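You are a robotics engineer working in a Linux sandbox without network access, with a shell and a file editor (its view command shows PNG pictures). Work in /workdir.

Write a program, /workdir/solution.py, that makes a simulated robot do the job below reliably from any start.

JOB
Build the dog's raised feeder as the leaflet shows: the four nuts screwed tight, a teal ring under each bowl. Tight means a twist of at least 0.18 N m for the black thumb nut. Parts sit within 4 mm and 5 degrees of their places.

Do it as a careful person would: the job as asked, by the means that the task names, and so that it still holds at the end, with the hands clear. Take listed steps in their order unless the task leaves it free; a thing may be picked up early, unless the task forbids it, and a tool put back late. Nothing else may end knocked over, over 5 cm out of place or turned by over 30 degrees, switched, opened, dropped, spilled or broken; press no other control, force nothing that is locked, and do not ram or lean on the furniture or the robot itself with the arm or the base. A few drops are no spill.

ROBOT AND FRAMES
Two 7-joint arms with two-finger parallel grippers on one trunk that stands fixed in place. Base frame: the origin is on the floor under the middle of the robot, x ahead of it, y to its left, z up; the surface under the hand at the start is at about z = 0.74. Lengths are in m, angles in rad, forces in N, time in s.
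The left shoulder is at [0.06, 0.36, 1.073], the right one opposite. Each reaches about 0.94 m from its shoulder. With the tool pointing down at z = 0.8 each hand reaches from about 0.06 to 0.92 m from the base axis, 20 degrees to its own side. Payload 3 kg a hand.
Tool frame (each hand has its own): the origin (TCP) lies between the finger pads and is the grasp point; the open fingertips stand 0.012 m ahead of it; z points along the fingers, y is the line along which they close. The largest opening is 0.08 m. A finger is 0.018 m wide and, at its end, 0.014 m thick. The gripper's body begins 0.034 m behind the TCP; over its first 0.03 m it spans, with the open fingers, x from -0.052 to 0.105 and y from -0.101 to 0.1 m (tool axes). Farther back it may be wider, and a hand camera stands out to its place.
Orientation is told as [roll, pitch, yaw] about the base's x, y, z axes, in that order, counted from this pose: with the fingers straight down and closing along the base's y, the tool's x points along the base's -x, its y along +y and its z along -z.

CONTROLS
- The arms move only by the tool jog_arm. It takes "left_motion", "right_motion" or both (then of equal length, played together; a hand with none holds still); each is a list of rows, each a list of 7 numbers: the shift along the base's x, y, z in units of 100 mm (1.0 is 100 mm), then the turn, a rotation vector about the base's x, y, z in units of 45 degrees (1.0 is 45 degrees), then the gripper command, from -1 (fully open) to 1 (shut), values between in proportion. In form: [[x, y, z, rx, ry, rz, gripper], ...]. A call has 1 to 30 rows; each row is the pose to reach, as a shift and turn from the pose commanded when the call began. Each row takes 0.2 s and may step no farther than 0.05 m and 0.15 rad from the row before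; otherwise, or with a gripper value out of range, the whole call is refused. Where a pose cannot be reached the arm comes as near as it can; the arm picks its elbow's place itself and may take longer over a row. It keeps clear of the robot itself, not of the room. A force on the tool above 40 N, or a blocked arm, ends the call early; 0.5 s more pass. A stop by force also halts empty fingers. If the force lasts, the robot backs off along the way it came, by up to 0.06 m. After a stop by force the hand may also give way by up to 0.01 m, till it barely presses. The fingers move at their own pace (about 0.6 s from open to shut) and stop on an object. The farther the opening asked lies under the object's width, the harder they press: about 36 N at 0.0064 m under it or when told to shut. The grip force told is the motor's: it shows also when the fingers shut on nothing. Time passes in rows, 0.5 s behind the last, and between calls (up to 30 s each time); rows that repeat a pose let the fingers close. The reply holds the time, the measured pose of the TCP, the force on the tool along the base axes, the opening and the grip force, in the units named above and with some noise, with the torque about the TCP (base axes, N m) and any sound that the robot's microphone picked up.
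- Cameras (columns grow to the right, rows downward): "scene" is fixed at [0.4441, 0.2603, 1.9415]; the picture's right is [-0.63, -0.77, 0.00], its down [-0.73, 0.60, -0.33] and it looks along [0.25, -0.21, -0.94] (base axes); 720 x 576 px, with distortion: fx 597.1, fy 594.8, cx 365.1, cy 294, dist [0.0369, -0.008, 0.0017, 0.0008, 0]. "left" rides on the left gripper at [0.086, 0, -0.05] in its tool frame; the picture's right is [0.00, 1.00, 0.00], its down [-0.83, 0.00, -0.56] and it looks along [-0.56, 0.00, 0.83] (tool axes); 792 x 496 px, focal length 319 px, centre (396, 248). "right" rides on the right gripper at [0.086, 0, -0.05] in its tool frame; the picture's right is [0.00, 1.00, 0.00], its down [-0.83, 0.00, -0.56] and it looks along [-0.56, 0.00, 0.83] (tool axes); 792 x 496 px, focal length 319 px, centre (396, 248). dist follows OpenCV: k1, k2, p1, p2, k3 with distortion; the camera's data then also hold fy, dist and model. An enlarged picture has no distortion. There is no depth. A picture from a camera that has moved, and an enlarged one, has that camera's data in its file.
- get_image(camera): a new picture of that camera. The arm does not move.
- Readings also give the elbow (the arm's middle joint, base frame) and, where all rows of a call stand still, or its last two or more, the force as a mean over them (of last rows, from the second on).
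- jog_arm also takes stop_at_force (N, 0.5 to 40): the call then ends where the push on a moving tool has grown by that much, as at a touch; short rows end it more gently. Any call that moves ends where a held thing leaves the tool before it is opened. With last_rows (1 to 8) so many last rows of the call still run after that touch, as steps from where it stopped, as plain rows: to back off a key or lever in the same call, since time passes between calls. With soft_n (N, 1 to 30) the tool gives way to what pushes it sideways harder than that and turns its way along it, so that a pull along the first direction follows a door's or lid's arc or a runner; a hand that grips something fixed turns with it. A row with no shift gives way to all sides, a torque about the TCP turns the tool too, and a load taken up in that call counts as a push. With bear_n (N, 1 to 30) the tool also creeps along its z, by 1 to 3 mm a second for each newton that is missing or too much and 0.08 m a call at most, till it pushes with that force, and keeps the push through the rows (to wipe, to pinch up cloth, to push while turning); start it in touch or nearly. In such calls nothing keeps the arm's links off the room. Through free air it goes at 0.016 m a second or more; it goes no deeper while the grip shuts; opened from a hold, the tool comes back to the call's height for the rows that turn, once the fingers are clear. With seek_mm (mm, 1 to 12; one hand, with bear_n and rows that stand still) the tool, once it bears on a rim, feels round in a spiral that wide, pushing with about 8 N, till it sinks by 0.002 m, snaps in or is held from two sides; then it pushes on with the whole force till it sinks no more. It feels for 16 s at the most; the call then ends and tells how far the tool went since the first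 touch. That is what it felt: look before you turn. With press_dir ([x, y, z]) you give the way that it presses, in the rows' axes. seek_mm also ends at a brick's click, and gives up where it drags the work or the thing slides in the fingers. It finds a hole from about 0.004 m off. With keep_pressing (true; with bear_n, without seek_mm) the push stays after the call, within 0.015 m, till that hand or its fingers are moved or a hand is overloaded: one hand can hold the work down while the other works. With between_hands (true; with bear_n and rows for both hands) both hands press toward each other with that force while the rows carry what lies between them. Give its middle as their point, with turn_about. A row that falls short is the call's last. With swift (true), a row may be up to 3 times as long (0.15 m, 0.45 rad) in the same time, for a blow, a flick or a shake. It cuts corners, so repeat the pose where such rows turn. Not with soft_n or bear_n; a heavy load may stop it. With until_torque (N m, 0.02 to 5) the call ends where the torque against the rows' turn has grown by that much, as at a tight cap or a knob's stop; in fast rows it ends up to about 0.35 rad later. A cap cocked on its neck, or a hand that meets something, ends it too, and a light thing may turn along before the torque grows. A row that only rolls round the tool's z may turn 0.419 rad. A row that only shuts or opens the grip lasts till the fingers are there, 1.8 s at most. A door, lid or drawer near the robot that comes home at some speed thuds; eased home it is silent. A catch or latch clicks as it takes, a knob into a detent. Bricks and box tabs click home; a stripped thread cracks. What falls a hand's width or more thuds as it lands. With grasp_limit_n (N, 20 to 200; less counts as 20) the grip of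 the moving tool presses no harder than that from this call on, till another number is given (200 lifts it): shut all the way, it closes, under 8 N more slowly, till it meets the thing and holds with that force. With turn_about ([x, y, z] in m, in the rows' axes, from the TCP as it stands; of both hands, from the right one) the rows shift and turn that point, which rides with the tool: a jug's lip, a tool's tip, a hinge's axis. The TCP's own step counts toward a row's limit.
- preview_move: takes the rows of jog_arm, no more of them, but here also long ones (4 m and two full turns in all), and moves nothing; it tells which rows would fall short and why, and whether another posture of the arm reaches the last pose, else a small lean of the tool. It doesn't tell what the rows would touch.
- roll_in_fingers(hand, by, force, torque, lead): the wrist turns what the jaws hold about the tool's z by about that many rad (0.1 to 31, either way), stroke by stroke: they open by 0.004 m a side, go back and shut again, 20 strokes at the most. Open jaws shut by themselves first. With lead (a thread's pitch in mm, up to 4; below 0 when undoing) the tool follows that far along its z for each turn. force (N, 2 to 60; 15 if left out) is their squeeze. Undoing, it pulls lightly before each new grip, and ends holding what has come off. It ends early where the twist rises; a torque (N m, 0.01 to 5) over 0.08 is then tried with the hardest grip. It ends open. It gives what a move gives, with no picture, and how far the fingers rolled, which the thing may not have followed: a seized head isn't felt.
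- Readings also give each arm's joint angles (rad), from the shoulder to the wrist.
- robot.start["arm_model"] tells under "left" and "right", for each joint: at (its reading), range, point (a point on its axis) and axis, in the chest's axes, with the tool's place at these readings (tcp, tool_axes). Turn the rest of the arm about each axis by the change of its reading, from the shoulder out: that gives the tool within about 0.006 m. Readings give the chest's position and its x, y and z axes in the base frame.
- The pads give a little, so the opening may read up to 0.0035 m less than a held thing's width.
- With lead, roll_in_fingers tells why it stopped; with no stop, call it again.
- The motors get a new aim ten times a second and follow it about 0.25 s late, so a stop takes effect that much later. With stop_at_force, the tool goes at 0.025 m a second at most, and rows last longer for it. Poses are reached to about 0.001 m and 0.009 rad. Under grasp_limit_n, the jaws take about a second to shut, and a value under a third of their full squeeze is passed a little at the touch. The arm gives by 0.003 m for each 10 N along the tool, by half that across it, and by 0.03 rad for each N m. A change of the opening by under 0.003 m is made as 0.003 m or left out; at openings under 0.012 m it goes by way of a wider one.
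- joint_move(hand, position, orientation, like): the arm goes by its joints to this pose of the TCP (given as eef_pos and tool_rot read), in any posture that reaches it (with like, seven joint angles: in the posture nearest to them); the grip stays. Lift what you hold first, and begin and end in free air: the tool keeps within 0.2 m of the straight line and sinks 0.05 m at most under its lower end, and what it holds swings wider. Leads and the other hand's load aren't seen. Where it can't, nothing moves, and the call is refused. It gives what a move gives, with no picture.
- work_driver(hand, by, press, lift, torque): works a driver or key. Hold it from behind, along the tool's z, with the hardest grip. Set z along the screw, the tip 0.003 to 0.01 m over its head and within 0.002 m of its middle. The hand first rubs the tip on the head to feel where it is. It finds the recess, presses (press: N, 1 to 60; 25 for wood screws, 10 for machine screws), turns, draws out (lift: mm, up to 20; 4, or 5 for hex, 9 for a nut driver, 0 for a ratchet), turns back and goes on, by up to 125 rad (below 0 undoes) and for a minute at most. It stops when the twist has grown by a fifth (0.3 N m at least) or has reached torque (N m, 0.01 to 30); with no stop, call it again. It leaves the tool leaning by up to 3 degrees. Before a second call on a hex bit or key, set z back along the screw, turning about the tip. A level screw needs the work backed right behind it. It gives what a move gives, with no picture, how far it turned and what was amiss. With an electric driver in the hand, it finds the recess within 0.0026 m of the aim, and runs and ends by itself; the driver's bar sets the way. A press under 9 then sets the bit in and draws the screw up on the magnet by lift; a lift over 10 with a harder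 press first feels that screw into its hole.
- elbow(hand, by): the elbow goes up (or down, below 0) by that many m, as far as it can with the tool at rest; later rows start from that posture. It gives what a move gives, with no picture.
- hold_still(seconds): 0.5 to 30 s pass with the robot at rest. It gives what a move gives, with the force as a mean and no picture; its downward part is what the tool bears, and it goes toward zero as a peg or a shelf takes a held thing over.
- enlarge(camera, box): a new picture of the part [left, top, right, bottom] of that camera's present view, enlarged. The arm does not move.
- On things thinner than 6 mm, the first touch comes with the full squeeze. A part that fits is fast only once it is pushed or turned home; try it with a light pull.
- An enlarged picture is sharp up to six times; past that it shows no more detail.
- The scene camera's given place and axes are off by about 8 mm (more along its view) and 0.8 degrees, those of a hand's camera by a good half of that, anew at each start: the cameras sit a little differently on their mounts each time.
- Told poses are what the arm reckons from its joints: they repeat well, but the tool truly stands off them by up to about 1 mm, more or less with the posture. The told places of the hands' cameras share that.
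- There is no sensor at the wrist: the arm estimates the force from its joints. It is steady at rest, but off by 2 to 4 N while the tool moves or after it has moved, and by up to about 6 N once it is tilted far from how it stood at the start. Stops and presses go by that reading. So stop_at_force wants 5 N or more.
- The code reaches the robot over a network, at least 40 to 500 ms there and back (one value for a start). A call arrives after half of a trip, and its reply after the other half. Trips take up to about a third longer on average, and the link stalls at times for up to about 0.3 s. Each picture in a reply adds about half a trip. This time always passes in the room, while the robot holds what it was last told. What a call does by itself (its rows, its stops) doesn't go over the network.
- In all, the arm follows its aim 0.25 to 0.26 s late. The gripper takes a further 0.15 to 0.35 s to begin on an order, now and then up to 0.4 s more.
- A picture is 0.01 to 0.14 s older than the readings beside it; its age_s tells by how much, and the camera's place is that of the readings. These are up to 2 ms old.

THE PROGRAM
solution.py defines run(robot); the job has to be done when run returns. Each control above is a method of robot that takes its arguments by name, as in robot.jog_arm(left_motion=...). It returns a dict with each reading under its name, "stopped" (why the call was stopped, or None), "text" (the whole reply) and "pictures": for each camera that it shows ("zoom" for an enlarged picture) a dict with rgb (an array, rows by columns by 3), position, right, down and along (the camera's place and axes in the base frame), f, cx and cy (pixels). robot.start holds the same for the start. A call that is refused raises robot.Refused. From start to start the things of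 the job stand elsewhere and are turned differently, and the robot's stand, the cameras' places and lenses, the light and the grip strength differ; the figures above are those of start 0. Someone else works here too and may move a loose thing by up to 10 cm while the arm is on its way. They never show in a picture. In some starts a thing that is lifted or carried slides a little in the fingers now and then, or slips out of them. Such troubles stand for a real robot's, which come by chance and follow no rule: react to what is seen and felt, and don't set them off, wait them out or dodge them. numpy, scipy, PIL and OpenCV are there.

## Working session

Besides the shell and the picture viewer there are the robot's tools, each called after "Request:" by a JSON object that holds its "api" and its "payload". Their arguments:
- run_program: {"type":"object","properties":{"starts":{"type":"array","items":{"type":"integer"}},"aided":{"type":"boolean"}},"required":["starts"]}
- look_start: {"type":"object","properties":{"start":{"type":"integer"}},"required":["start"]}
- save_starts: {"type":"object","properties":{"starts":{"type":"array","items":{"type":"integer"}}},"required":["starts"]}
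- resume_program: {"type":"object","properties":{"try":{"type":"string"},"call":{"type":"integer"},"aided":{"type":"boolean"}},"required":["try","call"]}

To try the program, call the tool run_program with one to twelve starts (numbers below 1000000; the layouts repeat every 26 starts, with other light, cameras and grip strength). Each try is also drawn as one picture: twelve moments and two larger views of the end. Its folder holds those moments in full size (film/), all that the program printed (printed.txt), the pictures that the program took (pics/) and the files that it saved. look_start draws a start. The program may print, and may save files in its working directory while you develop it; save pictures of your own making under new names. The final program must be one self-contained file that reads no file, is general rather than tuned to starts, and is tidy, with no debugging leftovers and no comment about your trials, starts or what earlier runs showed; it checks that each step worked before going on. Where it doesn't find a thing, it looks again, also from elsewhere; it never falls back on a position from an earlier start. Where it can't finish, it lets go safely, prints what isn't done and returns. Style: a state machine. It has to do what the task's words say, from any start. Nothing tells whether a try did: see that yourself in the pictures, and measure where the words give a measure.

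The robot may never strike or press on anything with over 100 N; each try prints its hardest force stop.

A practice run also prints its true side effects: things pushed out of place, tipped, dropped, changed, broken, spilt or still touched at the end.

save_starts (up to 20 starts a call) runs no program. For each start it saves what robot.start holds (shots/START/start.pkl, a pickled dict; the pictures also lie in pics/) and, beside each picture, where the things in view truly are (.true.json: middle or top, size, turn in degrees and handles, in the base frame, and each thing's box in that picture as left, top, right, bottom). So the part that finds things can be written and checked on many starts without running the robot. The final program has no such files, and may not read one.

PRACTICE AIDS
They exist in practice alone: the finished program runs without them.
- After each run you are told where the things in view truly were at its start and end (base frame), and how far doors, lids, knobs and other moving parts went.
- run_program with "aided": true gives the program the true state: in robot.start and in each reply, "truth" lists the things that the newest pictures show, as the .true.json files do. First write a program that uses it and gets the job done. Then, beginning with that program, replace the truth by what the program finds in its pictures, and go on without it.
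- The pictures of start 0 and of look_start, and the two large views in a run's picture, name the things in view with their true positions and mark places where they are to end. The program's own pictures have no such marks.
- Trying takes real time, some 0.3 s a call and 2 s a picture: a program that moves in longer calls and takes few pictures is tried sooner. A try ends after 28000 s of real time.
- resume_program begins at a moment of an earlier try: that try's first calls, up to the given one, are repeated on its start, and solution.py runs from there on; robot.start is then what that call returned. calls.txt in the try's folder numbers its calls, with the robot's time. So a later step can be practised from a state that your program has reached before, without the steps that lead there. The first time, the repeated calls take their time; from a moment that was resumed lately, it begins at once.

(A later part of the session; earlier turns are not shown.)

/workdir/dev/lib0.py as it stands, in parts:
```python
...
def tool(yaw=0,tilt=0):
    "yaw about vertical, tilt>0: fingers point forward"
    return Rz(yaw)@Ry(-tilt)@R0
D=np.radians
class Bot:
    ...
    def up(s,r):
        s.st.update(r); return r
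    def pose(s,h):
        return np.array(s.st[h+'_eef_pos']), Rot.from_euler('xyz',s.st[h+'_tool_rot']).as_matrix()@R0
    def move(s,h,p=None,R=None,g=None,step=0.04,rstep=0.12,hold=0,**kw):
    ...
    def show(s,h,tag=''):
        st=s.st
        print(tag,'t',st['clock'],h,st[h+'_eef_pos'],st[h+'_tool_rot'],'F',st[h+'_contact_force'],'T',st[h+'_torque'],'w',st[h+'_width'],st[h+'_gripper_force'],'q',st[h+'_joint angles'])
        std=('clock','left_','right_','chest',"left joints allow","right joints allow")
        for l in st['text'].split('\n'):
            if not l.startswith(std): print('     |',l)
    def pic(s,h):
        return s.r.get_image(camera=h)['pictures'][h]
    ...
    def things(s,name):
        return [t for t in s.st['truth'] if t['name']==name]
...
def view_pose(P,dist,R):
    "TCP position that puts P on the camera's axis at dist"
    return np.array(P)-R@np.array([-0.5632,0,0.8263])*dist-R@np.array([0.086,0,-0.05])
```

View /workdir/dev/s1.png

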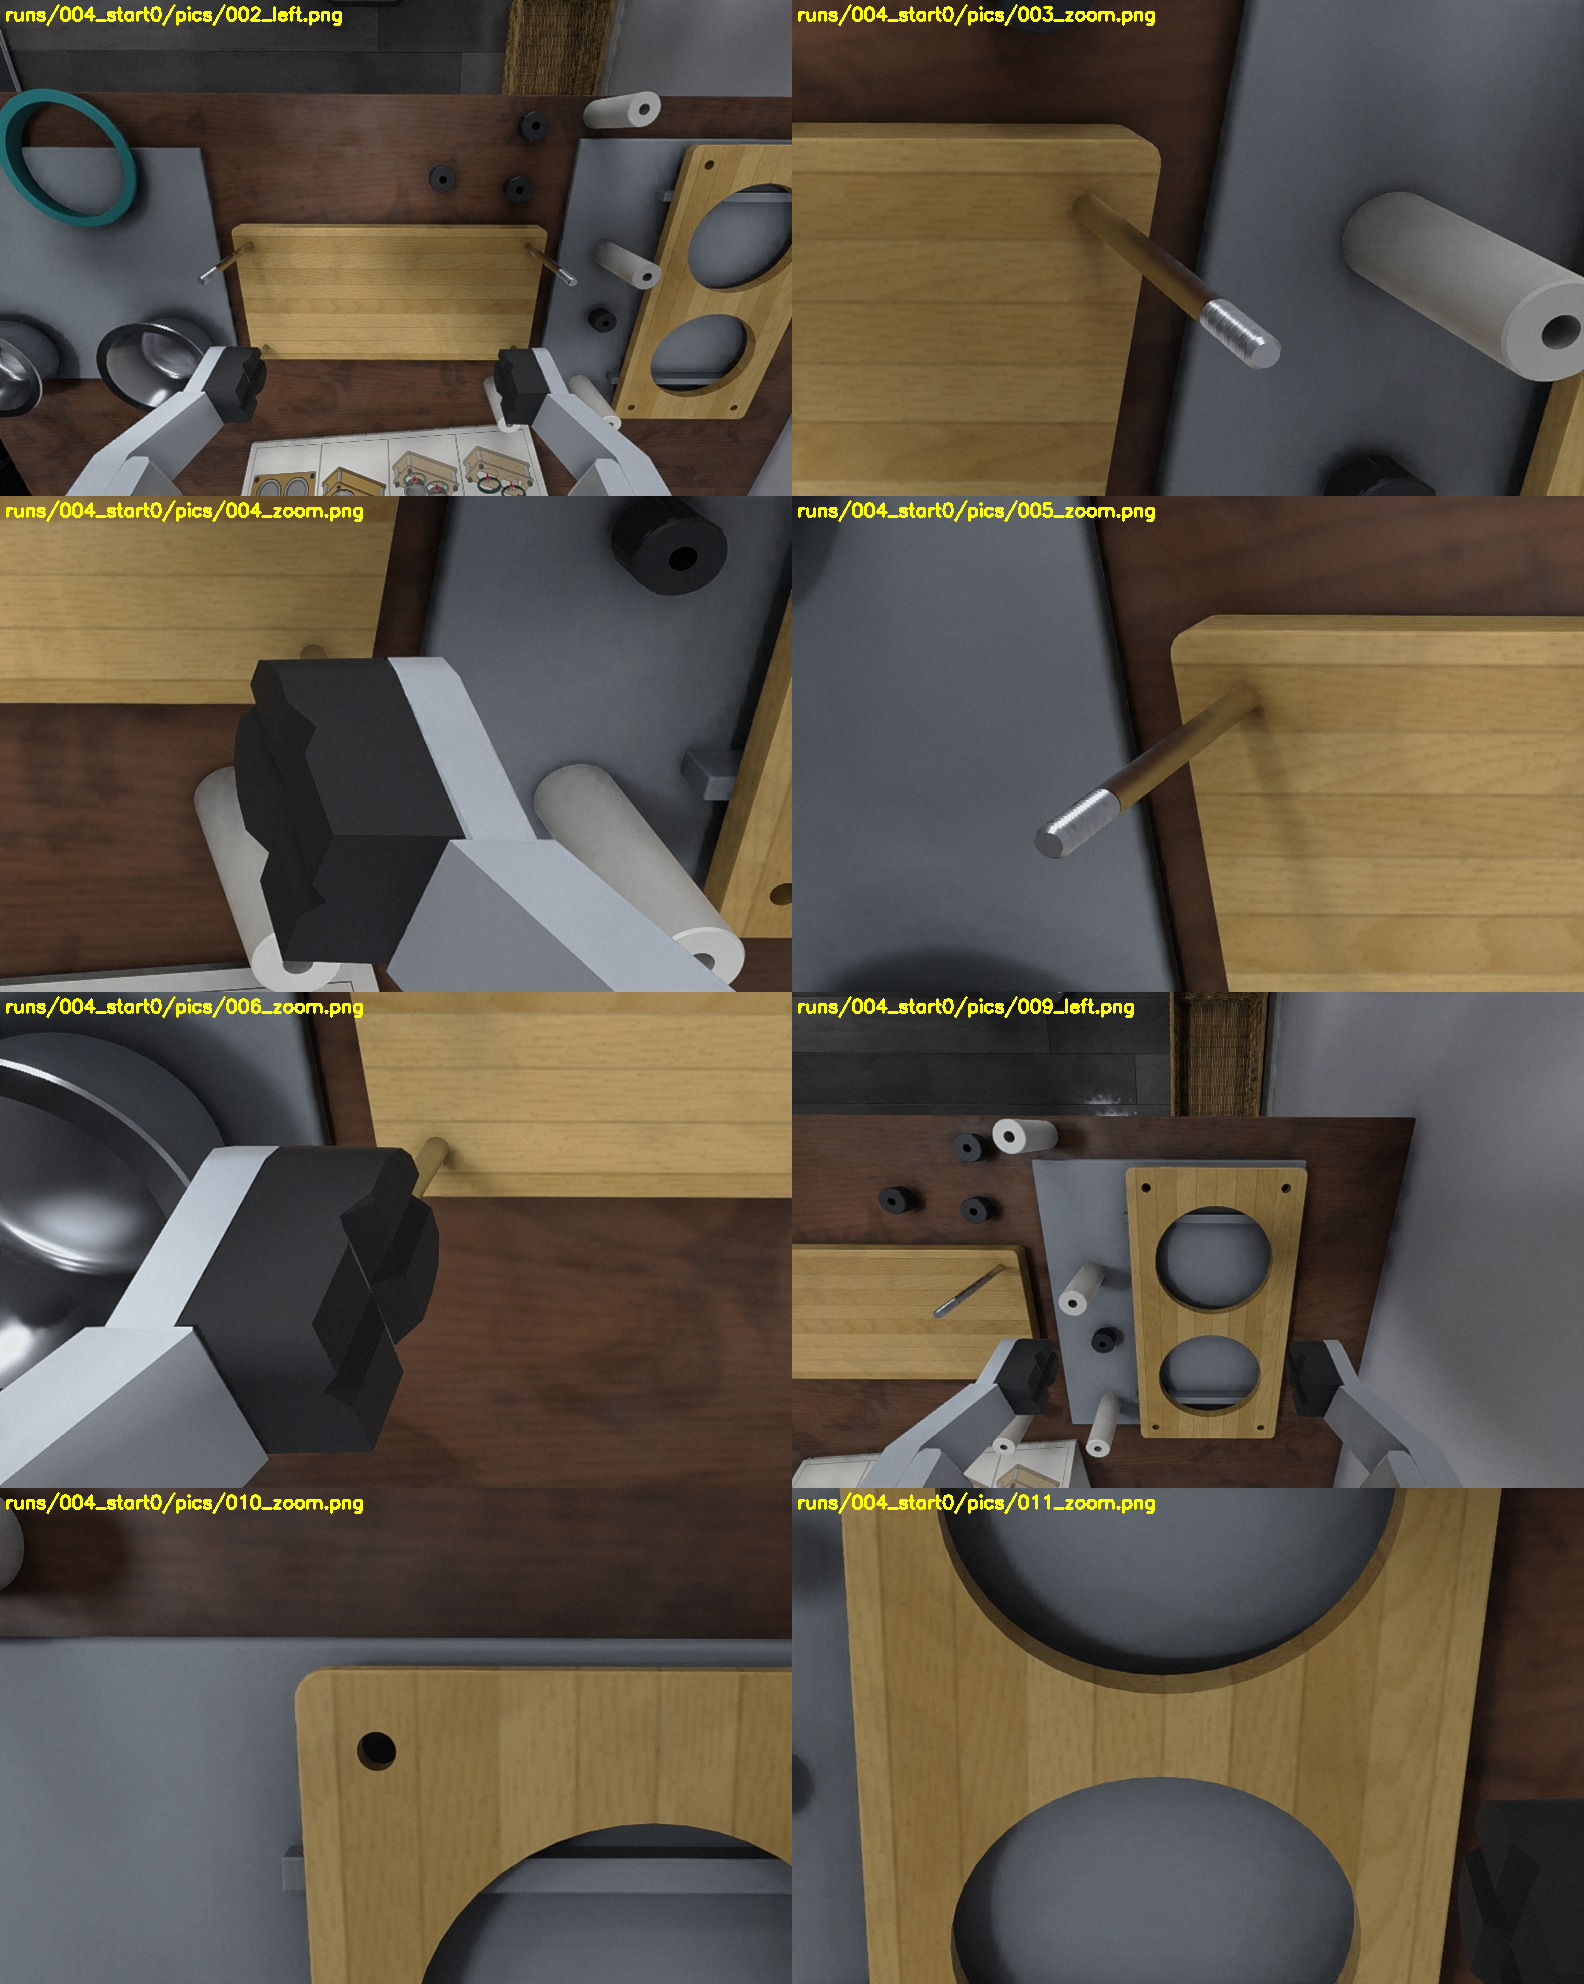

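View /workdir/dev/s2.png

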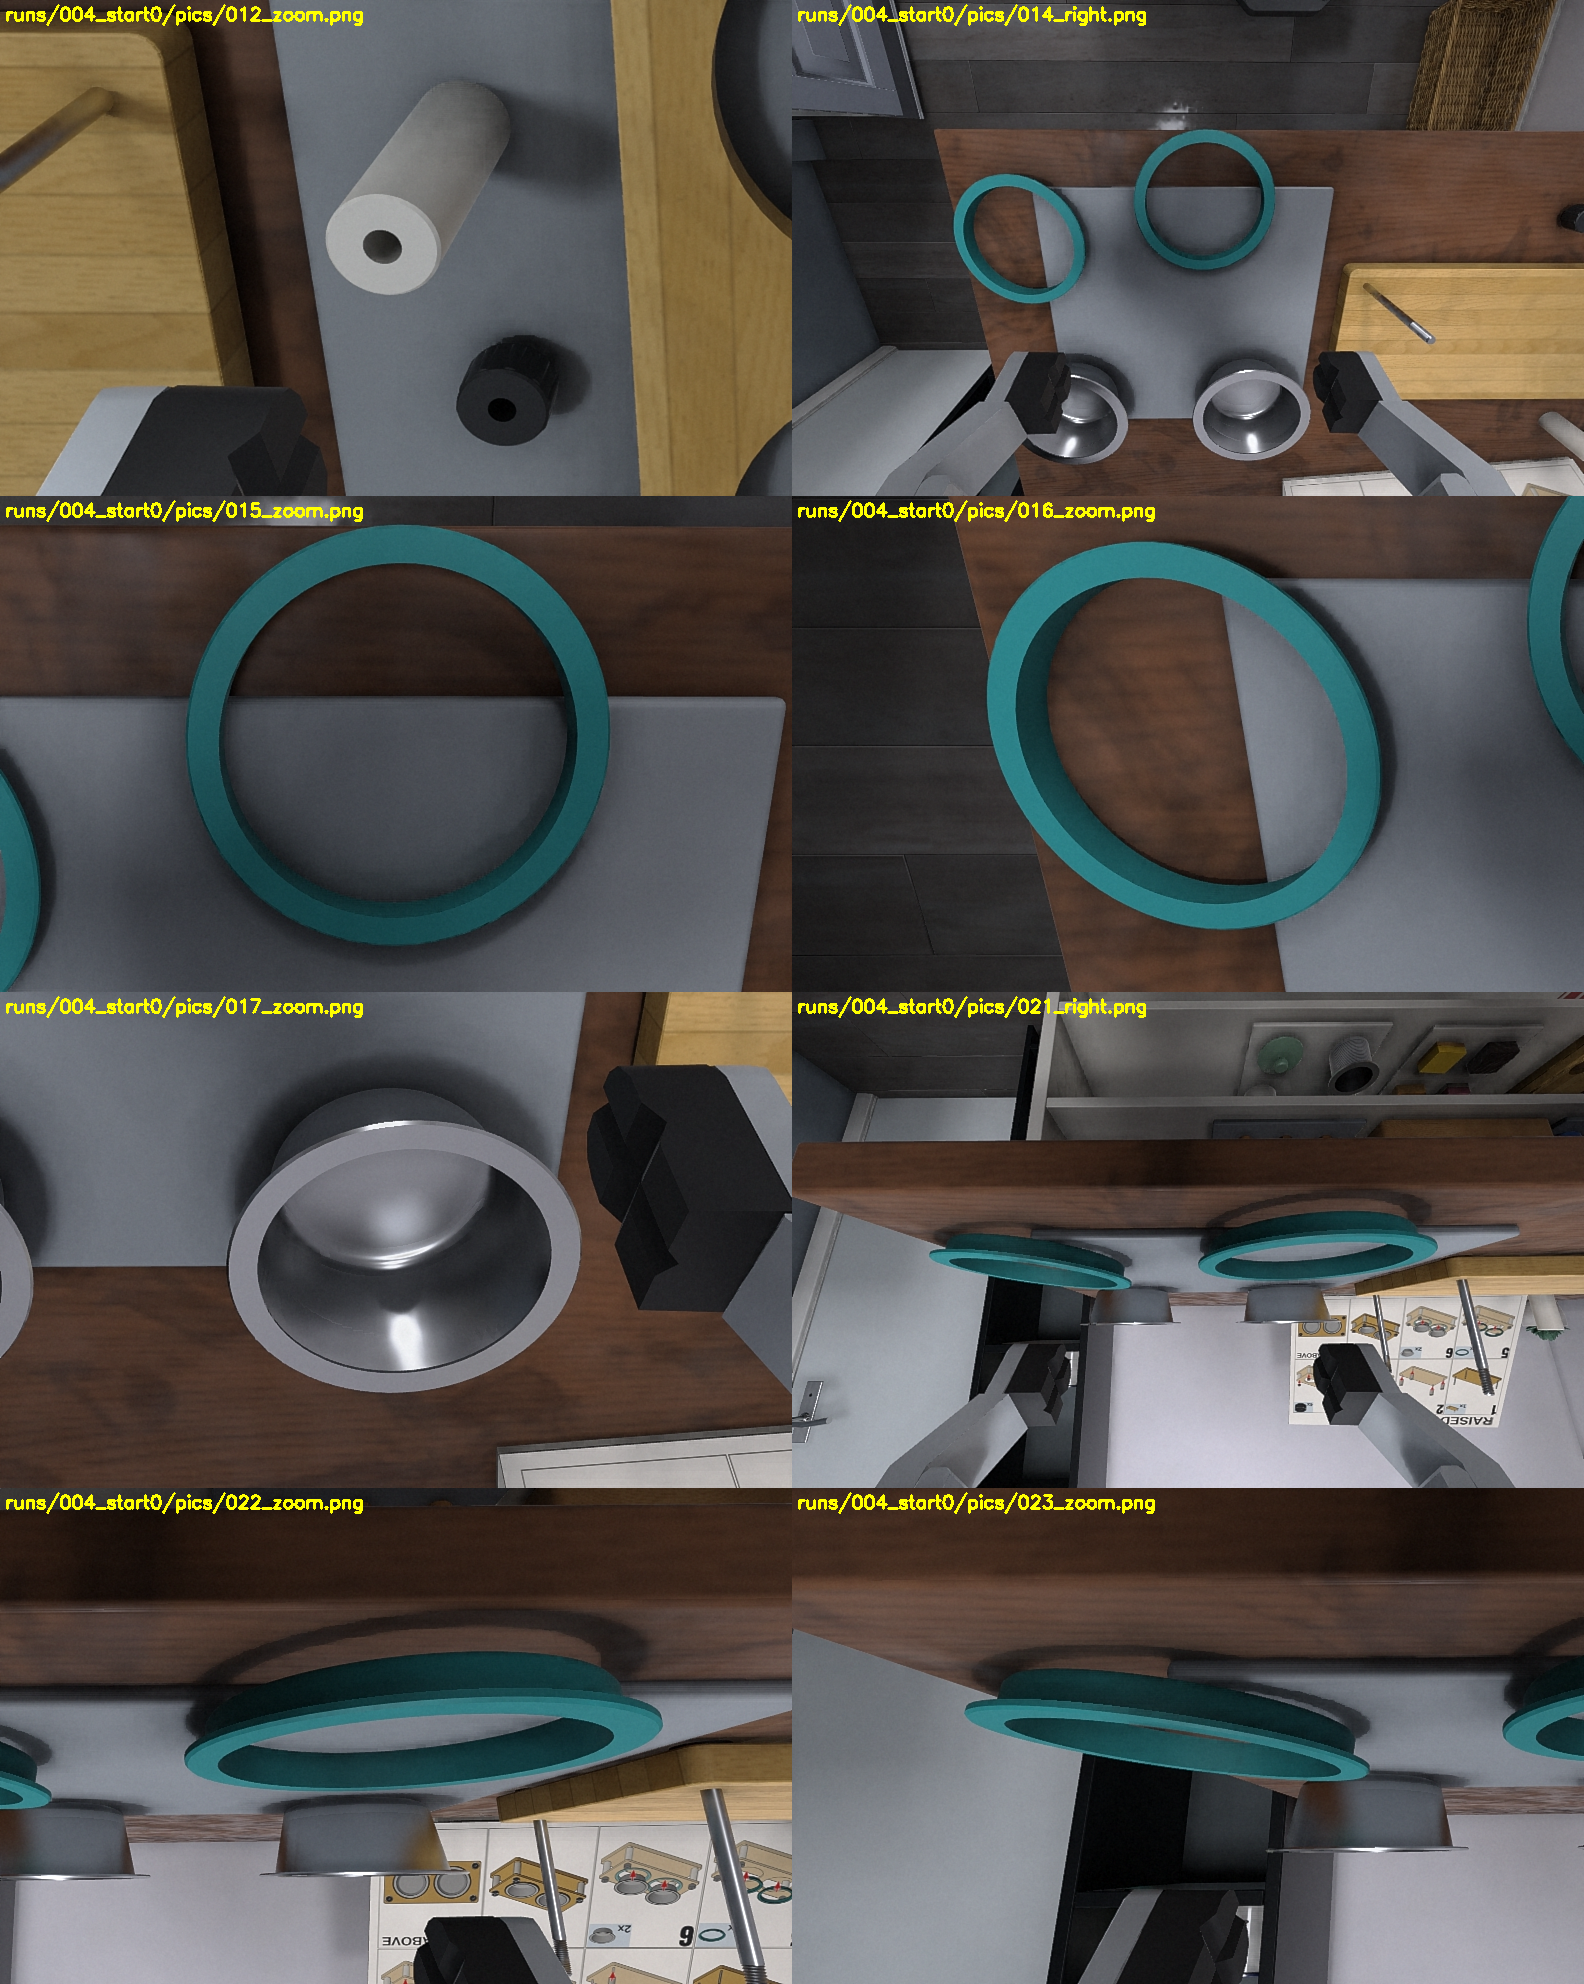

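View /workdir/dev/s3.png

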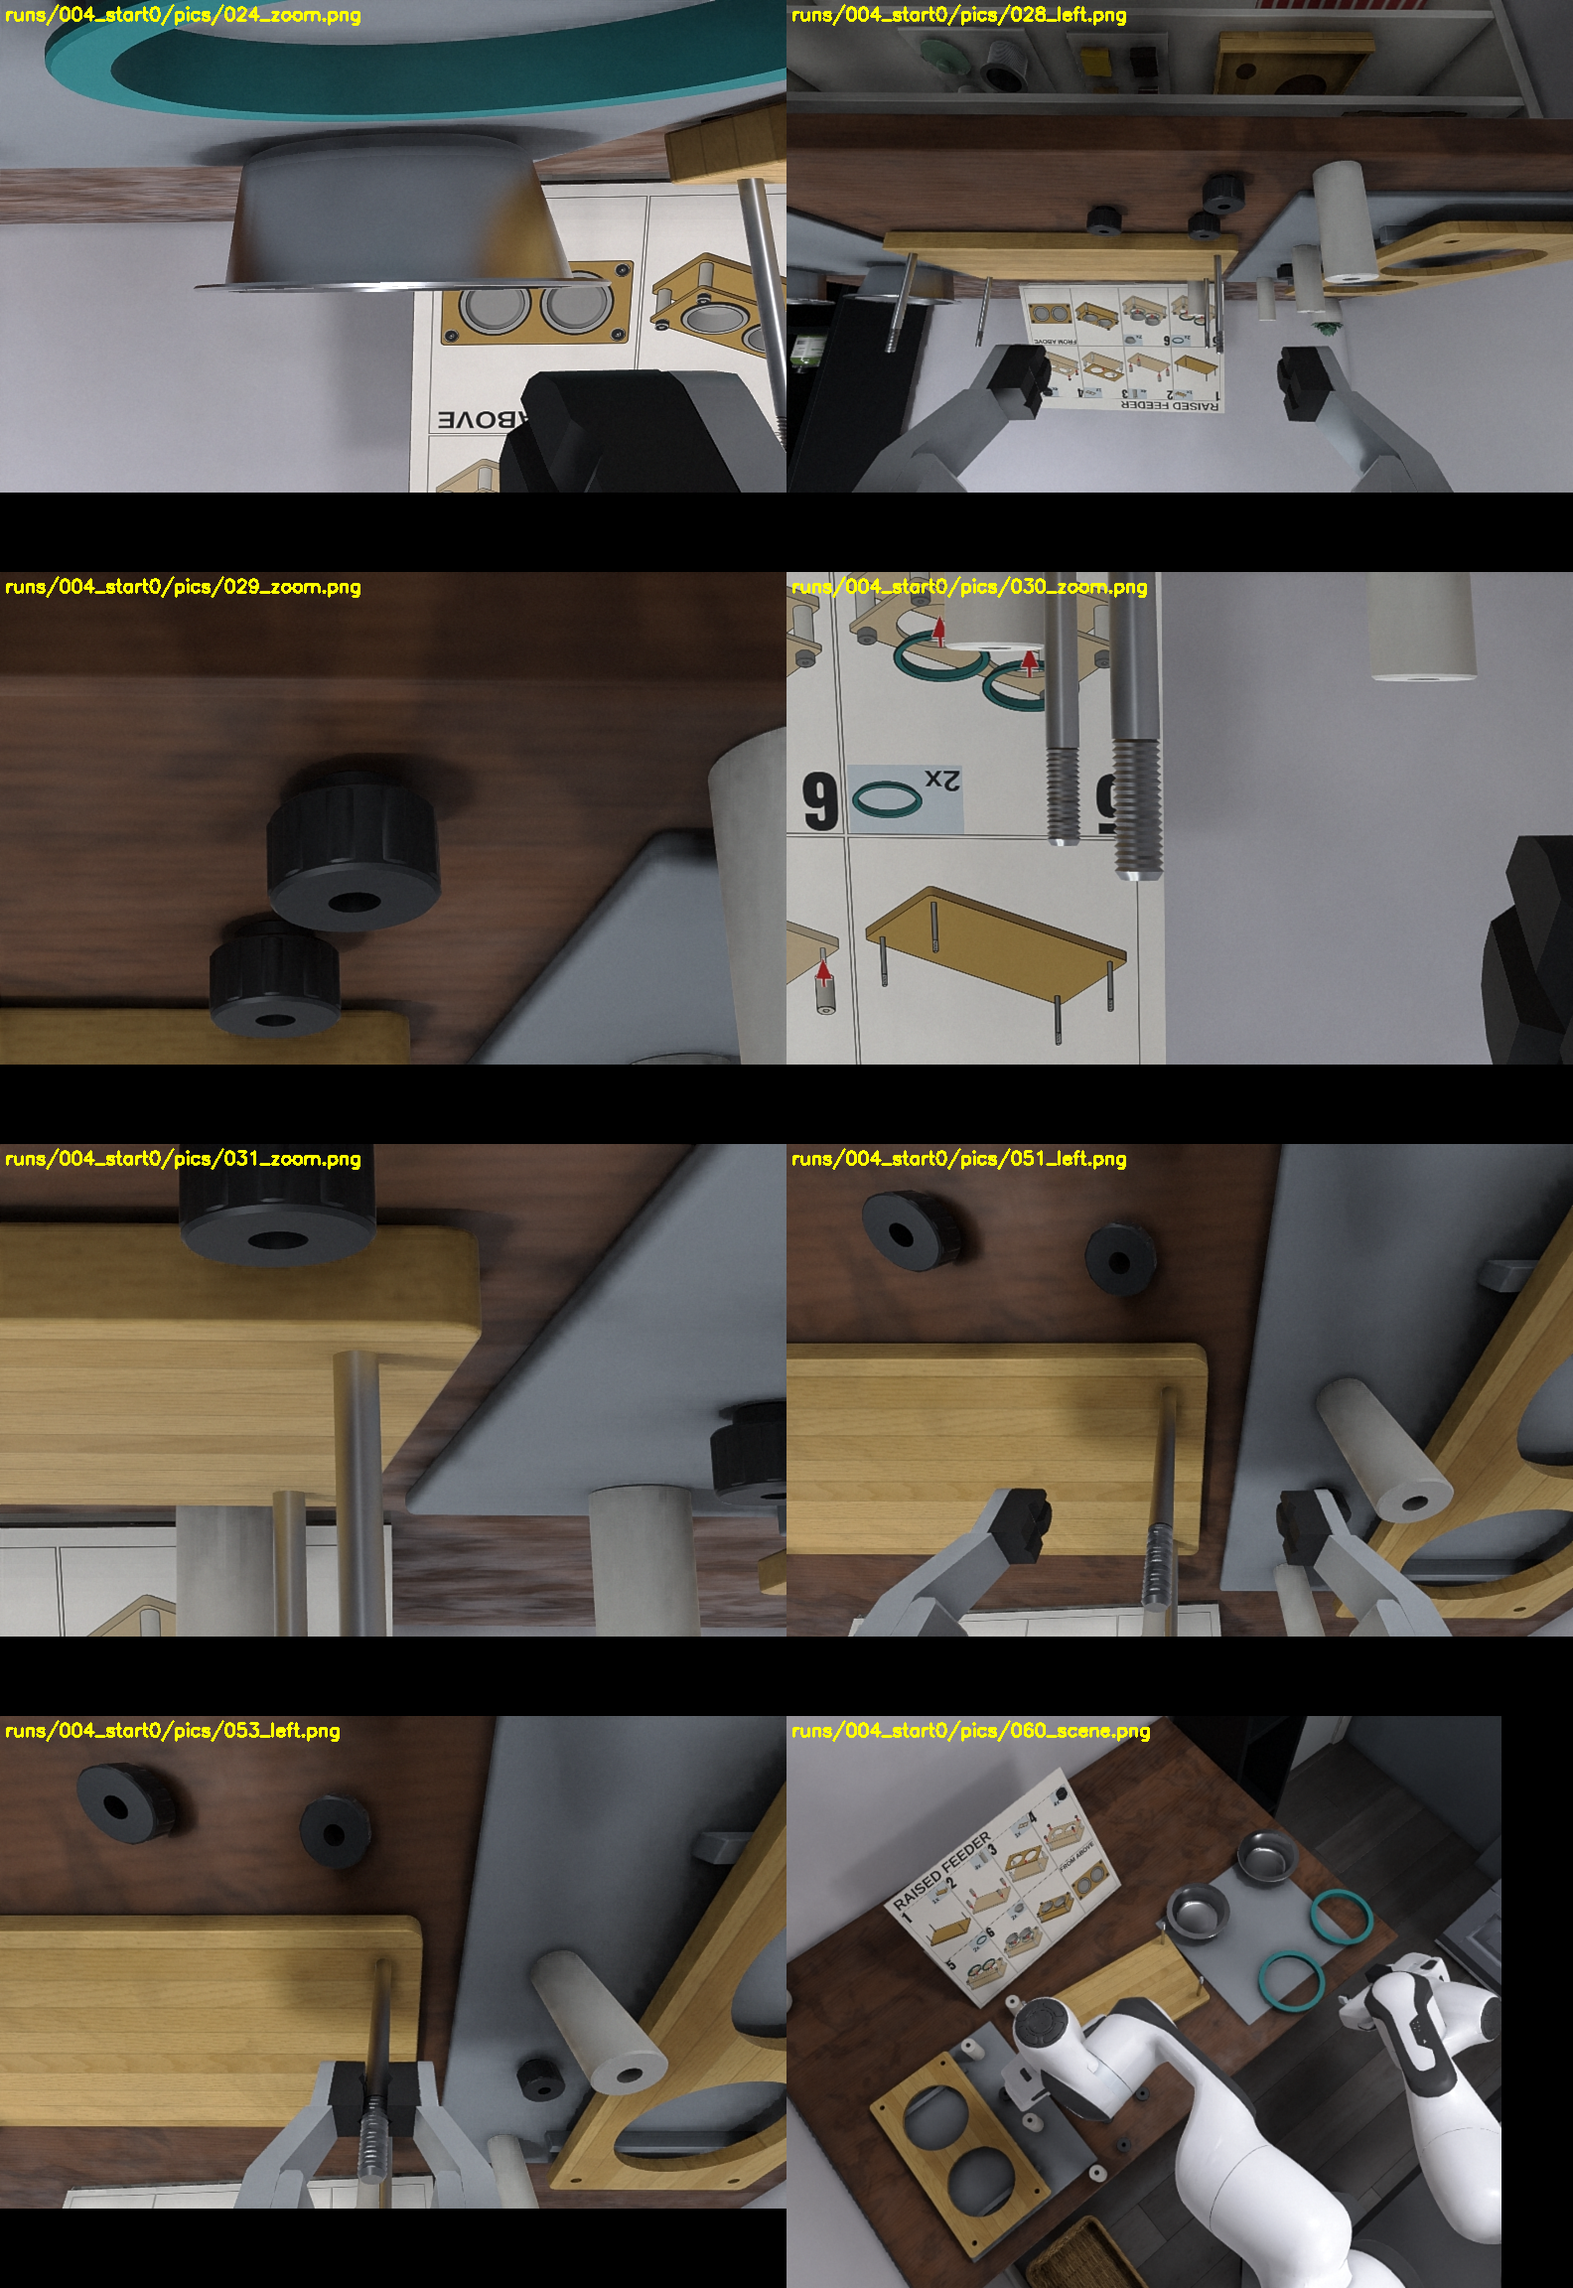

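```bash
cd /workdir; cat > dev/e2.py <<'E'
def run(robot):
    b=Bot(robot)
    B=np.array(b.things('feeder base')[0]['centre'])
    b.move('right',(0.45,-0.4,1.05),tool())
    for h,s,P in (('left',1,(0.66,B[1]+0.2,0.76)),('right',-1,(0.64,B[1]-0.15,0.76))):
        for yaw,tilt,dist,off in [(0,-15,0.33,(0,-0.1)),(0,-15,0.33,(0,0.12)),(0,5,0.30,(0.06,0)),(45,-10,0.3,(0,0)),(80,-20,0.3,(0,0)),(0,-30,0.3,(-0.03,0)),(-45,-10,0.3,(0,0)),(-90,-20,0.3,(0,0)),(-135,-30,0.3,(0.03,0)),(-180,-34,0.3,(0.08,0)),(-180,-10,0.3,(0.0,0)),(-90,0,0.3,(0,0))]:
            R=tool(D(yaw*s),D(tilt))
            b.move(h,view_pose(np.array(P)+[off[0],off[1]*s,0],dist,R),R); b.show(h)
            b.pic(h)
        b.move(h,(0.45,0.4*s,1.05),tool())
    if abs(b.things('teal ring')[0]['centre'][0]-0.622)<0.002 or abs(b.things('teal ring')[0]['centre'][0]-0.65)<0.002:
        for h,s in (('left',1),('right',-1)):
            b.move(h,(B[0]-0.07,B[1]+0.16*s,0.9),tool()); b.move(h,(B[0]-0.07,B[1]+0.16*s,0.845),tool()); b.move(h,g=1,hold=4); b.show(h)
        rows=[[-0.03*k,0,0,0,0,0,1] for k in range(1,26)]
        b.up(robot.jog_arm(left_motion=rows,right_motion=rows)); b.show('left'); b.show('right')
        for h,s in (('left',1),('right',-1)):
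            b.move(h,g=-1,hold=4); b.move(h,b.pose(h)[0]+[0,0,0.1])
        b.pic('scene')
E
cat dev/lib0.py dev/e2.py > solution.py
```

```text
(no output)
```

Request:
{"api": "run_program", "payload": {"starts": [1,11], "aided": true}}

```text
start 1: the program ran to its end; ended at 115 s after 63 calls; force stops 0; side effects: none; picture: runs/005_start1/film.png
truly, at the start (base frame, m): feeder base middle [0.765, 0.085, 0.8], turned -90.0 degrees; feeder top middle [0.763, 0.483, 0.767], turned 0.0 degrees; white leg middle [0.903, 0.35, 0.783], turned 180.0 degrees; white leg middle [0.858, 0.315, 0.783], turned 180.0 degrees; white leg middle [0.813, 0.35, 0.783], turned 180.0 degrees; white leg middle [0.74, 0.353, 0.783], turned -178.0 degrees; teal ring middle [0.65, -0.215, 0.755], turned 96.0 degrees; small steel bowl middle [0.872, -0.199, 0.772], turned 95.0 degrees; teal ring middle [0.622, -0.456, 0.753], turned -44.0 degrees; small steel bowl middle [0.821, -0.355, 0.772], turned 96.0 degrees; black thumb nut middle [0.622, 0.249, 0.75], turned -106.0 degrees; black thumb nut middle [0.556, 0.09, 0.75], turned -70.0 degrees; black thumb nut middle [0.608, 0.177, 0.75], turned -161.0 degrees; black thumb nut middle [0.593, 0.347, 0.758], turned 40.0 degrees; grey bowl board middle [0.736, -0.285, 0.744], turned -84.0 degrees; grey parts board middle [0.763, 0.435, 0.751], turned 0.0 degrees
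truly, at the end (base frame, m): feeder base middle [0.691, 0.085, 0.8], turned -90.0 degrees; feeder top middle [0.763, 0.483, 0.767], turned 0.0 degrees; white leg middle [0.903, 0.35, 0.783], turned 180.0 degrees; white leg middle [0.858, 0.315, 0.783], turned 180.0 degrees; white leg middle [0.813, 0.35, 0.783], turned 180.0 degrees; white leg middle [0.74, 0.353, 0.783], turned -178.0 degrees; teal ring middle [0.65, -0.215, 0.755], turned 96.0 degrees; small steel bowl middle [0.872, -0.199, 0.772], turned 95.0 degrees; teal ring middle [0.622, -0.456, 0.753], turned -44.0 degrees; small steel bowl middle [0.821, -0.355, 0.772], turned 96.0 degrees; black thumb nut middle [0.587, 0.249, 0.75], turned -98.0 degrees; black thumb nut middle [0.556, 0.09, 0.75], turned -70.0 degrees; black thumb nut middle [0.588, 0.177, 0.75], turned -162.0 degrees; black thumb nut middle [0.593, 0.347, 0.758], turned 40.0 degrees; grey parts board middle [0.763, 0.435, 0.751], turned 0.0 degrees; grey bowl board middle [0.736, -0.285, 0.744], turned -84.0 degrees
08] [0.007, 0.26, 0.0] F [-1.1, 0.6, -0.9] T [-0.4, -0.32, 0.02] w 0.08 0.0 q [0.141, 0.274, 0.161, 1.859, 0.042, 1.26, 0.284]
 t 51.7 right [0.6003, -0.0648, 0.9496] [-0.002, -0.087, 0.004] F [-1.5, 2.0, 0.3] T [-0.52, -0.38, -0.09] w 0.08 0.0 q [0.326, 0.314, 0.19, 2.007, -0.15, 0.756, 0.607]
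 t 54.5 right [0.6063, -0.0312, 0.9691] [-0.002, 0.176, -0.793] F [-1.6, 0.3, -0.5] T [-0.34, -0.39, -0.21] w 0.08 0.0 q [0.363, 0.403, 0.154, 1.787, 0.129, 1.011, 1.227]
 t 57.2 right [0.6387, -0.0549, 0.9742] [-0.002, 0.351, -1.395] F [-2.0, 1.7, -0.2] T [-0.48, -0.24, -0.22] w 0.08 0.1 q [0.311, 0.386, 0.117, 1.836, 0.391, 0.876, 1.566]
 t 61.2 right [0.6374, -0.0656, 0.9739] [0.002, 0.522, 0.0] F [-1.9, 1.4, -0.3] T [-0.22, -0.49, -0.14] w 0.08 0.1 q [0.237, 0.757, 0.257, 1.185, 0.054, 1.686, 0.463]
 t 64.3 right [0.6065, -0.0977, 0.969] [0.0, 0.175, 0.789] F [-2.0, 1.5, 0.5] T [-0.47, -0.42, -0.08] w 0.08 0.1 q [0.162, 0.387, 0.335, 1.805, -0.194, 1.143, -0.208]
 t 67.3 right [0.6398, -0.0754, 0.9738] [0.007, 0.347, 1.573] F [-0.7, 0.6, -0.1] T [-0.41, -0.04, -0.08] w 0.08 0.0 q [0.23, 0.527, 0.374, 1.597, -0.49, 1.293, -0.801]
 t 70.2 right [0.6509, -0.0465, 0.9739] [-0.007, 0.522, 2.353] F [0.3, 0.6, -0.7] T [-0.5, 0.17, -0.21] w 0.08 0.1 q [0.244, 0.463, 0.403, 1.766, -0.84, 1.019, -1.267]
 t 73.1 right [0.6769, -0.0642, 0.9696] [0.0, 0.599, -3.14] F [0.7, 0.4, -2.1] T [-0.24, 0.13, -0.16] w 0.08 0.1 q [0.042, 0.407, 0.419, 1.969, -1.07, 0.428, -1.843]
 t 75.4 right [0.6884, -0.0654, 0.9694] [0.002, 0.171, 3.137] F [-0.9, 2.2, -0.7] T [-0.5, -0.2, -0.15] w 0.08 0.1 q [-0.094, 0.562, 0.639, 1.707, -0.531, 0.874, -2.368]
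 t 79.7 right [0.6396, -0.1481, 0.9582] [0.0, -0.005, 1.571] F [-1.6, 0.8, -0.7] T [-0.29, -0.31, -0.14] w 0.08 0.1 q [-0.061, 0.36, 0.442, 1.93, -0.188, 0.89, -1.096]
 t 90.9 left [0.6957, 0.2459, 0.8443] [-0.003, 0.0, -0.004] F [-1.8, -1.9, -2.1] T [0.18, -0.07, 0.07] w 0.0078 29.8 q [-0.223, 0.648, 0.433, 1.826, -0.375, 0.749, 0.407]
 t 98.2 right [0.6953, -0.0752, 0.8454] [0.002, -0.002, 0.001] F [0.0, 2.0, -0.8] T [-0.42, 0.02, -0.17] w 0.0078 29.9 q [0.075, 0.778, 0.417, 1.587, -0.384, 0.857, 0.637]
 t 104.9 left [0.621, 0.2455, 0.8438] [-0.003, 0.0, -0.004] F [1.0, 1.4, 0.4] T [-0.03, -0.03, 0.01] w 0.0078 29.7 q [-0.264, 0.473, 0.456, 2.128, -0.353, 0.611, 0.436]
 t 104.9 right [0.6202, -0.0752, 0.8451] [0.002, -0.002, 0.001] F [-0.4, 0.5, -0.4] T [-0.19, -0.11, -0.07] w 0.0078 30.0 q [0.054, 0.602, 0.438, 1.904, -0.375, 0.714, 0.709]

start 11: the program ran to its end; ended at 64 s after 51 calls; force stops 0; side effects: none; picture: runs/005_start11/film.png
truly, at the start (base frame, m): feeder base middle [0.765, 0.085, 0.8], turned -90.0 degrees; feeder top middle [0.763, 0.483, 0.767], turned 0.0 degrees; white leg middle [0.903, 0.35, 0.783], turned -180.0 degrees; white leg middle [0.858, 0.315, 0.783], turned -180.0 degrees; white leg middle [0.948, 0.188, 0.775], turned -61.0 degrees; white leg middle [0.799, 0.345, 0.783], turned 173.0 degrees; teal ring middle [0.667, -0.197, 0.755], turned 90.0 degrees; small steel bowl middle [0.843, -0.18, 0.772], turned 88.0 degrees; teal ring middle [0.634, -0.413, 0.754], turned -64.0 degrees; small steel bowl middle [0.857, -0.408, 0.772], turned 154.0 degrees; black thumb nut middle [0.552, 0.3, 0.753], turned 93.0 degrees; black thumb nut middle [0.615, 0.202, 0.75], turned -92.0 degrees; black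 thumb nut middle [0.586, 0.252, 0.75], turned -91.0 degrees; black thumb nut middle [0.62, 0.071, 0.75], turned -5.0 degrees; grey bowl board middle [0.745, -0.275, 0.744], turned -90.0 degrees; grey parts board middle [0.763, 0.435, 0.751], turned 0.0 degrees
truly, at the end (base frame, m): feeder base middle [0.765, 0.085, 0.8], turned -90.0 degrees; feeder top middle [0.763, 0.483, 0.767], turned 0.0 degrees; white leg middle [0.903, 0.35, 0.783], turned -180.0 degrees; white leg middle [0.858, 0.315, 0.783], turned -180.0 degrees; white leg middle [0.948, 0.188, 0.775], turned -61.0 degrees; white leg middle [0.799, 0.345, 0.783], turned 173.0 degrees; teal ring middle [0.667, -0.197, 0.755], turned 90.0 degrees; small steel bowl middle [0.843, -0.18, 0.772], turned 88.0 degrees; teal ring middle [0.634, -0.413, 0.754], turned -64.0 degrees; small steel bowl middle [0.857, -0.408, 0.772], turned 154.0 degrees; black thumb nut middle [0.552, 0.3, 0.753], turned 93.0 degrees; black thumb nut middle [0.615, 0.202, 0.75], turned -92.0 degrees; black thumb nut middle [0.586, 0.252, 0.75], turned -91.0 degrees; black thumb nut middle [0.62, 0.071, 0.75], turned -5.0 degrees; grey parts board middle [0.763, 0.435, 0.751], turned 0.0 degrees; grey bowl board middle [0.745, -0.275, 0.744], turned -90.0 degrees

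 t 23.2 left [0.6975, 0.2843, 0.9702] [0.002, 0.594, 3.14] F [-1.7, 0.5, 0.5] T [-0.13, -0.23, 0.02] w 0.08 0.0 q [-0.302, 0.295, 0.347, 2.183, -0.845, 0.127, -2.334]
 t 24.8 left [0.707, 0.2857, 0.9694] [-0.001, 0.174, -3.142] F [-1.4, 0.5, 0.3] T [0.01, -0.16, 0.05] w 0.08 0.1 q [-0.464, 0.412, 0.625, 1.923, -0.386, 0.738, -2.772]
 t 28.4 left [0.6607, 0.3676, 0.9575] [0.002, 0.001, -1.567] F [-0.4, -0.4, -1.0] T [0.08, -0.05, -0.01] w 0.08 0.0 q [-0.374, 0.305, 0.38, 1.997, -0.15, 0.864, -1.478]
 t 35.6 right [0.6014, 0.0335, 1.0009] [0.002, 0.26, 0.002] F [-3.2, -0.7, 1.3] T [0.15, -0.33, -0.13] w 0.08 0.0 q [0.403, 0.586, 0.246, 1.396, 0.017, 1.384, 0.618]
 t 37.6 right [0.6006, -0.1844, 1.0015] [0.002, 0.264, 0.001] F [-1.4, 1.6, 2.3] T [-0.14, -0.11, 0.05] w 0.08 0.1 q [0.154, 0.276, 0.15, 1.852, 0.04, 1.269, 0.284]
 t 39.1 right [0.5998, -0.0655, 0.9496] [-0.005, -0.084, 0.0] F [-2.4, 0.0, 0.4] T [0.05, -0.32, 0.08] w 0.08 0.1 q [0.335, 0.312, 0.18, 2.005, -0.147, 0.763, 0.607]
 t 41.3 right [0.6065, -0.0317, 0.9687] [0.0, 0.173, -0.793] F [-1.3, -2.0, 1.3] T [0.17, -0.17, -0.17] w 0.08 0.0 q [0.372, 0.401, 0.145, 1.791, 0.131, 1.005, 1.227]
 t 43.2 right [0.639, -0.0543, 0.9756] [-0.002, 0.345, -1.398] F [-3.4, 0.4, 0.5] T [-0.11, -0.29, -0.22] w 0.08 0.0 q [0.323, 0.386, 0.106, 1.833, 0.387, 0.878, 1.576]
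 t 46.5 right [0.6373, -0.0649, 0.9723] [0.005, 0.524, 0.009] F [-2.5, -0.6, 0.3] T [0.01, -0.2, -0.03] w 0.08 0.1 q [0.243, 0.761, 0.251, 1.183, 0.058, 1.688, 0.454]
 t 48.9 right [0.6061, -0.0984, 0.9691] [0.0, 0.178, 0.783] F [0.1, 1.8, 0.7] T [-0.02, 0.0, 0.01] w 0.08 0.0 q [0.169, 0.386, 0.326, 1.805, -0.19, 1.148, -0.206]
 t 51.1 right [0.64, -0.0753, 0.9745] [0.002, 0.347, 1.574] F [-1.9, 0.4, 0.2] T [0.03, -0.22, 0.1] w 0.08 0.1 q [0.236, 0.522, 0.367, 1.602, -0.49, 1.286, -0.801]
 t 53.2 right [0.6505, -0.046, 0.9725] [-0.002, 0.526, 2.354] F [-1.1, -1.9, 0.4] T [0.17, -0.17, 0.17] w 0.08 0.1 q [0.255, 0.466, 0.394, 1.765, -0.84, 1.023, -1.265]
 t 55.4 right [0.6774, -0.0652, 0.971] [0.002, 0.597, -3.14] F [-2.1, -1.1, 0.4] T [0.12, -0.09, 0.2] w 0.08 0.2 q [0.044, 0.403, 0.415, 1.969, -1.058, 0.429, -1.854]
 t 56.9 right [0.6883, -0.0647, 0.9689] [-0.002, 0.166, 3.138] F [-1.9, 0.1, 0.6] T [-0.05, -0.27, 0.06] w 0.08 0.1 q [-0.091, 0.565, 0.635, 1.702, -0.52, 0.878, -2.375]
 t 60.4 right [0.64, -0.1484, 0.9585] [0.0, 0.002, 1.571] F [-0.1, 1.3, 1.3] T [0.0, 0.12, 0.01] w 0.08 0.1 q [-0.052, 0.361, 0.433, 1.923, -0.192, 0.897, -1.094]
```

```bash
cd /workdir; ls runs/005_start1/pics/*.png | xargs -n1 basename | tr '\n' ' '; cat > dev/load.py <<'E'
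import json, glob, cv2, numpy as np, os
def load(f):
    p={k:(np.array(v) if isinstance(v,list) else v) for k,v in json.load(open(f[:-4]+'.json')).items()}
    p['rgb']=cv2.imread(f)[...,::-1].copy(); p['file']=f
    return p
def pics(run,kind='*'):
    return [load(f) for f in sorted(glob.glob(f'/workdir/runs/{run}/pics/*_{kind}.png'), key=lambda f:int(os.path.basename(f).split('_')[0]))]
E
cat > dev/ba.py <<'E'
import sys,time
from load import *
from scipy.spatial.transform import Rotation as Rot
from scipy.optimize import least_squares
def axes(p):
    A=np.stack([p['right'],p['down'],p['along']],1)
    U,_,V=np.linalg.svd(A); return U@V
def feats(p):
    g=cv2.cvtColor(p['rgb'],cv2.COLOR_RGB2GRAY)
    g=cv2.createCLAHE(3.0,(6,4)).apply(cv2.GaussianBlur(g,(0,0),0.7))
    m=np.full(g.shape,255,np.uint8); m[330:,40:290]=0; m[330:,500:760]=0
    k,d=cv2.SIFT_create(2500,contrastThreshold=0.015,enable_precise_upscale=True).detectAndCompute(g,m)
    return np.array([q.pt for q in k]),d
def rays(p,uv,off=0.5,fs=1):
    return np.c_[(uv[:,0]+off-p['cx'])/p['f']/fs,(uv[:,1]+off-p['cy'])/p['f']/fs,np.ones(len(uv))]
def pairs(P):
    F=[feats(p) for p in P]; M=[]
    for i in range(len(P)):
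        for j in range(i):
            m=cv2.BFMatcher().knnMatch(F[i][1],F[j][1],k=2)
            m=[a for a,b in m if a.distance<0.8*b.distance]
            if not m: continue
            M.append((i,j,F[i][0][[a.queryIdx for a in m]],F[j][0][[a.trainIdx for a in m]]))
    return M
def resid(x,P,M,full=False):
    out=[];Z=[]
    dR=Rot.from_rotvec(x[3:6]).as_matrix(); off=x[6] if len(x)>6 else 0.5; fs=1+x[7] if len(x)>7 else 1
    for i,j,a,b in M:
        Ai,Aj=axes(P[i]),axes(P[j])
        ci,cj=P[i]['position']+Ai@x[:3],P[j]['position']+Aj@x[:3]
        ri,rj=rays(P[i],a,off,fs)@(Ai@dR).T,rays(P[j],b,off,fs)@(Aj@dR).T
        n=np.cross(ri,rj); nn=np.linalg.norm(n,axis=1); t=cj-ci
        d=n@t/nn
        si=np.einsum('ij,ij->i',np.cross(t,rj),n)/nn**2; sj=np.einsum('ij,ij->i',np.cross(t,ri),n)/nn**2
        out.append(d/np.sqrt(si**2+sj**2)*319); Z.append(np.c_[ci+ri*si[:,None],si,sj])
    return (out,Z) if full else np.concatenate(out)
def calib(P,extra=0,verbose=True):
    M=pairs(P); x=np.r_[np.zeros(6),[0.5,0][:extra]]
    for gate in (15,4,1.5,1.0):
        r,Z=resid(x,P,M,True)
        G=[(i,j,a[k],b[k]) for (i,j,a,b),rr,z in zip(M,r,Z) for k in [(abs(rr)<gate)&(z[:,2]>0.72)&(z[:,2]<0.9)&(z[:,3]>0.1)&(z[:,4]>0.1)] if k.sum()>3]
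        s=least_squares(resid,x,args=(P,G),loss='cauchy',f_scale=gate/4,x_scale=np.r_[[1e-3]*6,[1,1e-3][:extra]]); x=s.x
    r,Z=resid(x,P,G,True); Z=np.concatenate(Z); r=np.concatenate(r)
    tb=Z[abs(Z[:,2]-0.74)<0.004,2]
    if verbose: print('n',len(r),'rms %.2f'%r.std(),'t mm',np.round(x[:3]*1e3,2),'rot deg',np.round(np.degrees(x[3:6]),3),np.round(x[6:],4),'table z %.4f (%d)'%(np.median(tb),len(tb)))
    return x
if __name__=='__main__':
    for run in ('005_start1','005_start11'):
        for h in ('left','right'):
            P=pics(run,h)[1:]
            t=time.time(); print(run,h,len(P))
            calib(P); calib(P,2); calib(P[0::2]); calib(P[1::2]); print(time.time()-t)
E
cd dev; python3 ba.py
```

```text
000_left.png 000_right.png 000_scene.png 003_left.png 006_left.png 008_left.png 011_left.png 013_left.png 016_left.png 018_left.png 021_left.png 023_left.png 026_left.png 028_left.png 031_left.png 035_right.png 037_right.png 040_right.png 042_right.png 045_right.png 047_right.png 050_right.png 052_right.png 055_right.png 057_right.png 060_right.png 062_right.png 080_scene.png 005_start1 left 12
n 2349 rms 0.43 t mm [-1.26  0.33  8.72] rot deg [-0.082  0.278 -0.28 ] [] table z 0.7404 (443)
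n 2351 rms 0.42 t mm [-1.54 -0.03  8.39] rot deg [-0.087  0.27  -0.271] [0.8655 0.0015] table z 0.7403 (448)
n 512 rms 0.42 t mm [-1.45  0.31  7.58] rot deg [-0.102  0.298 -0.223] [] table z 0.7405 (97)
n 516 rms 0.40 t mm [-1.11  0.47  9.22] rot deg [-0.056  0.253 -0.393] [] table z 0.7406 (93)
14.739628553390503
005_start1 right 12
n 2264 rms 0.39 t mm [  7.46   1.92 -10.05] rot deg [ 0.161  0.012 -0.353] [] table z 0.7401 (870)
n 2263 rms 0.38 t mm [  7.86   2.07 -10.67] rot deg [ 0.105  0.023 -0.359] [0.023  0.0023] table z 0.7400 (868)
n 474 rms 0.38 t mm [  7.57   1.82 -11.04] rot deg [ 0.138 -0.004 -0.273] [] table z 0.7402 (144)
n 454 rms 0.37 t mm [ 7.59  1.91 -9.71] rot deg [ 0.162 -0.013 -0.335] [] table z 0.7398 (220)
14.363617420196533
005_start11 left 12
n 5060 rms 0.39 t mm [-2.33 -0.54 -6.42] rot deg [ 0.087 -0.09   0.02 ] [] table z 0.7394 (952)
n 5063 rms 0.39 t mm [-2.57 -0.71 -6.23] rot deg [ 0.104 -0.094  0.025] [ 7.806e-01 -5.000e-04] table z 0.7394 (943)
n 1080 rms 0.38 t mm [-2.6  -1.26 -4.89] rot deg [ 0.032 -0.037 -0.126] [] table z 0.7386 (195)
n 1004 rms 0.35 t mm [-2.37 -0.43 -6.26] rot deg [ 0.08  -0.098  0.083] [] table z 0.7396 (183)
13.324764966964722
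005_start11 right 12
n 1387 rms 0.41 t mm [4.06 0.22 2.53] rot deg [-0.163 -0.167 -0.041] [] table z 0.7391 (419)
n 1395 rms 0.41 t mm [ 3.38 -0.27  2.64] rot deg [-0.099 -0.187  0.001] [ 1.3648 -0.0016] table z 0.7391 (428)
n 302 rms 0.36 t mm [3.95 0.83 3.1 ] rot deg [-0.108 -0.145 -0.128] [] table z 0.7401 (84)
n 277 rms 0.42 t mm [4.28 0.87 1.27] rot deg [-0.097 -0.215  0.059] [] table z 0.7399 (112)
12.896130084991455
```

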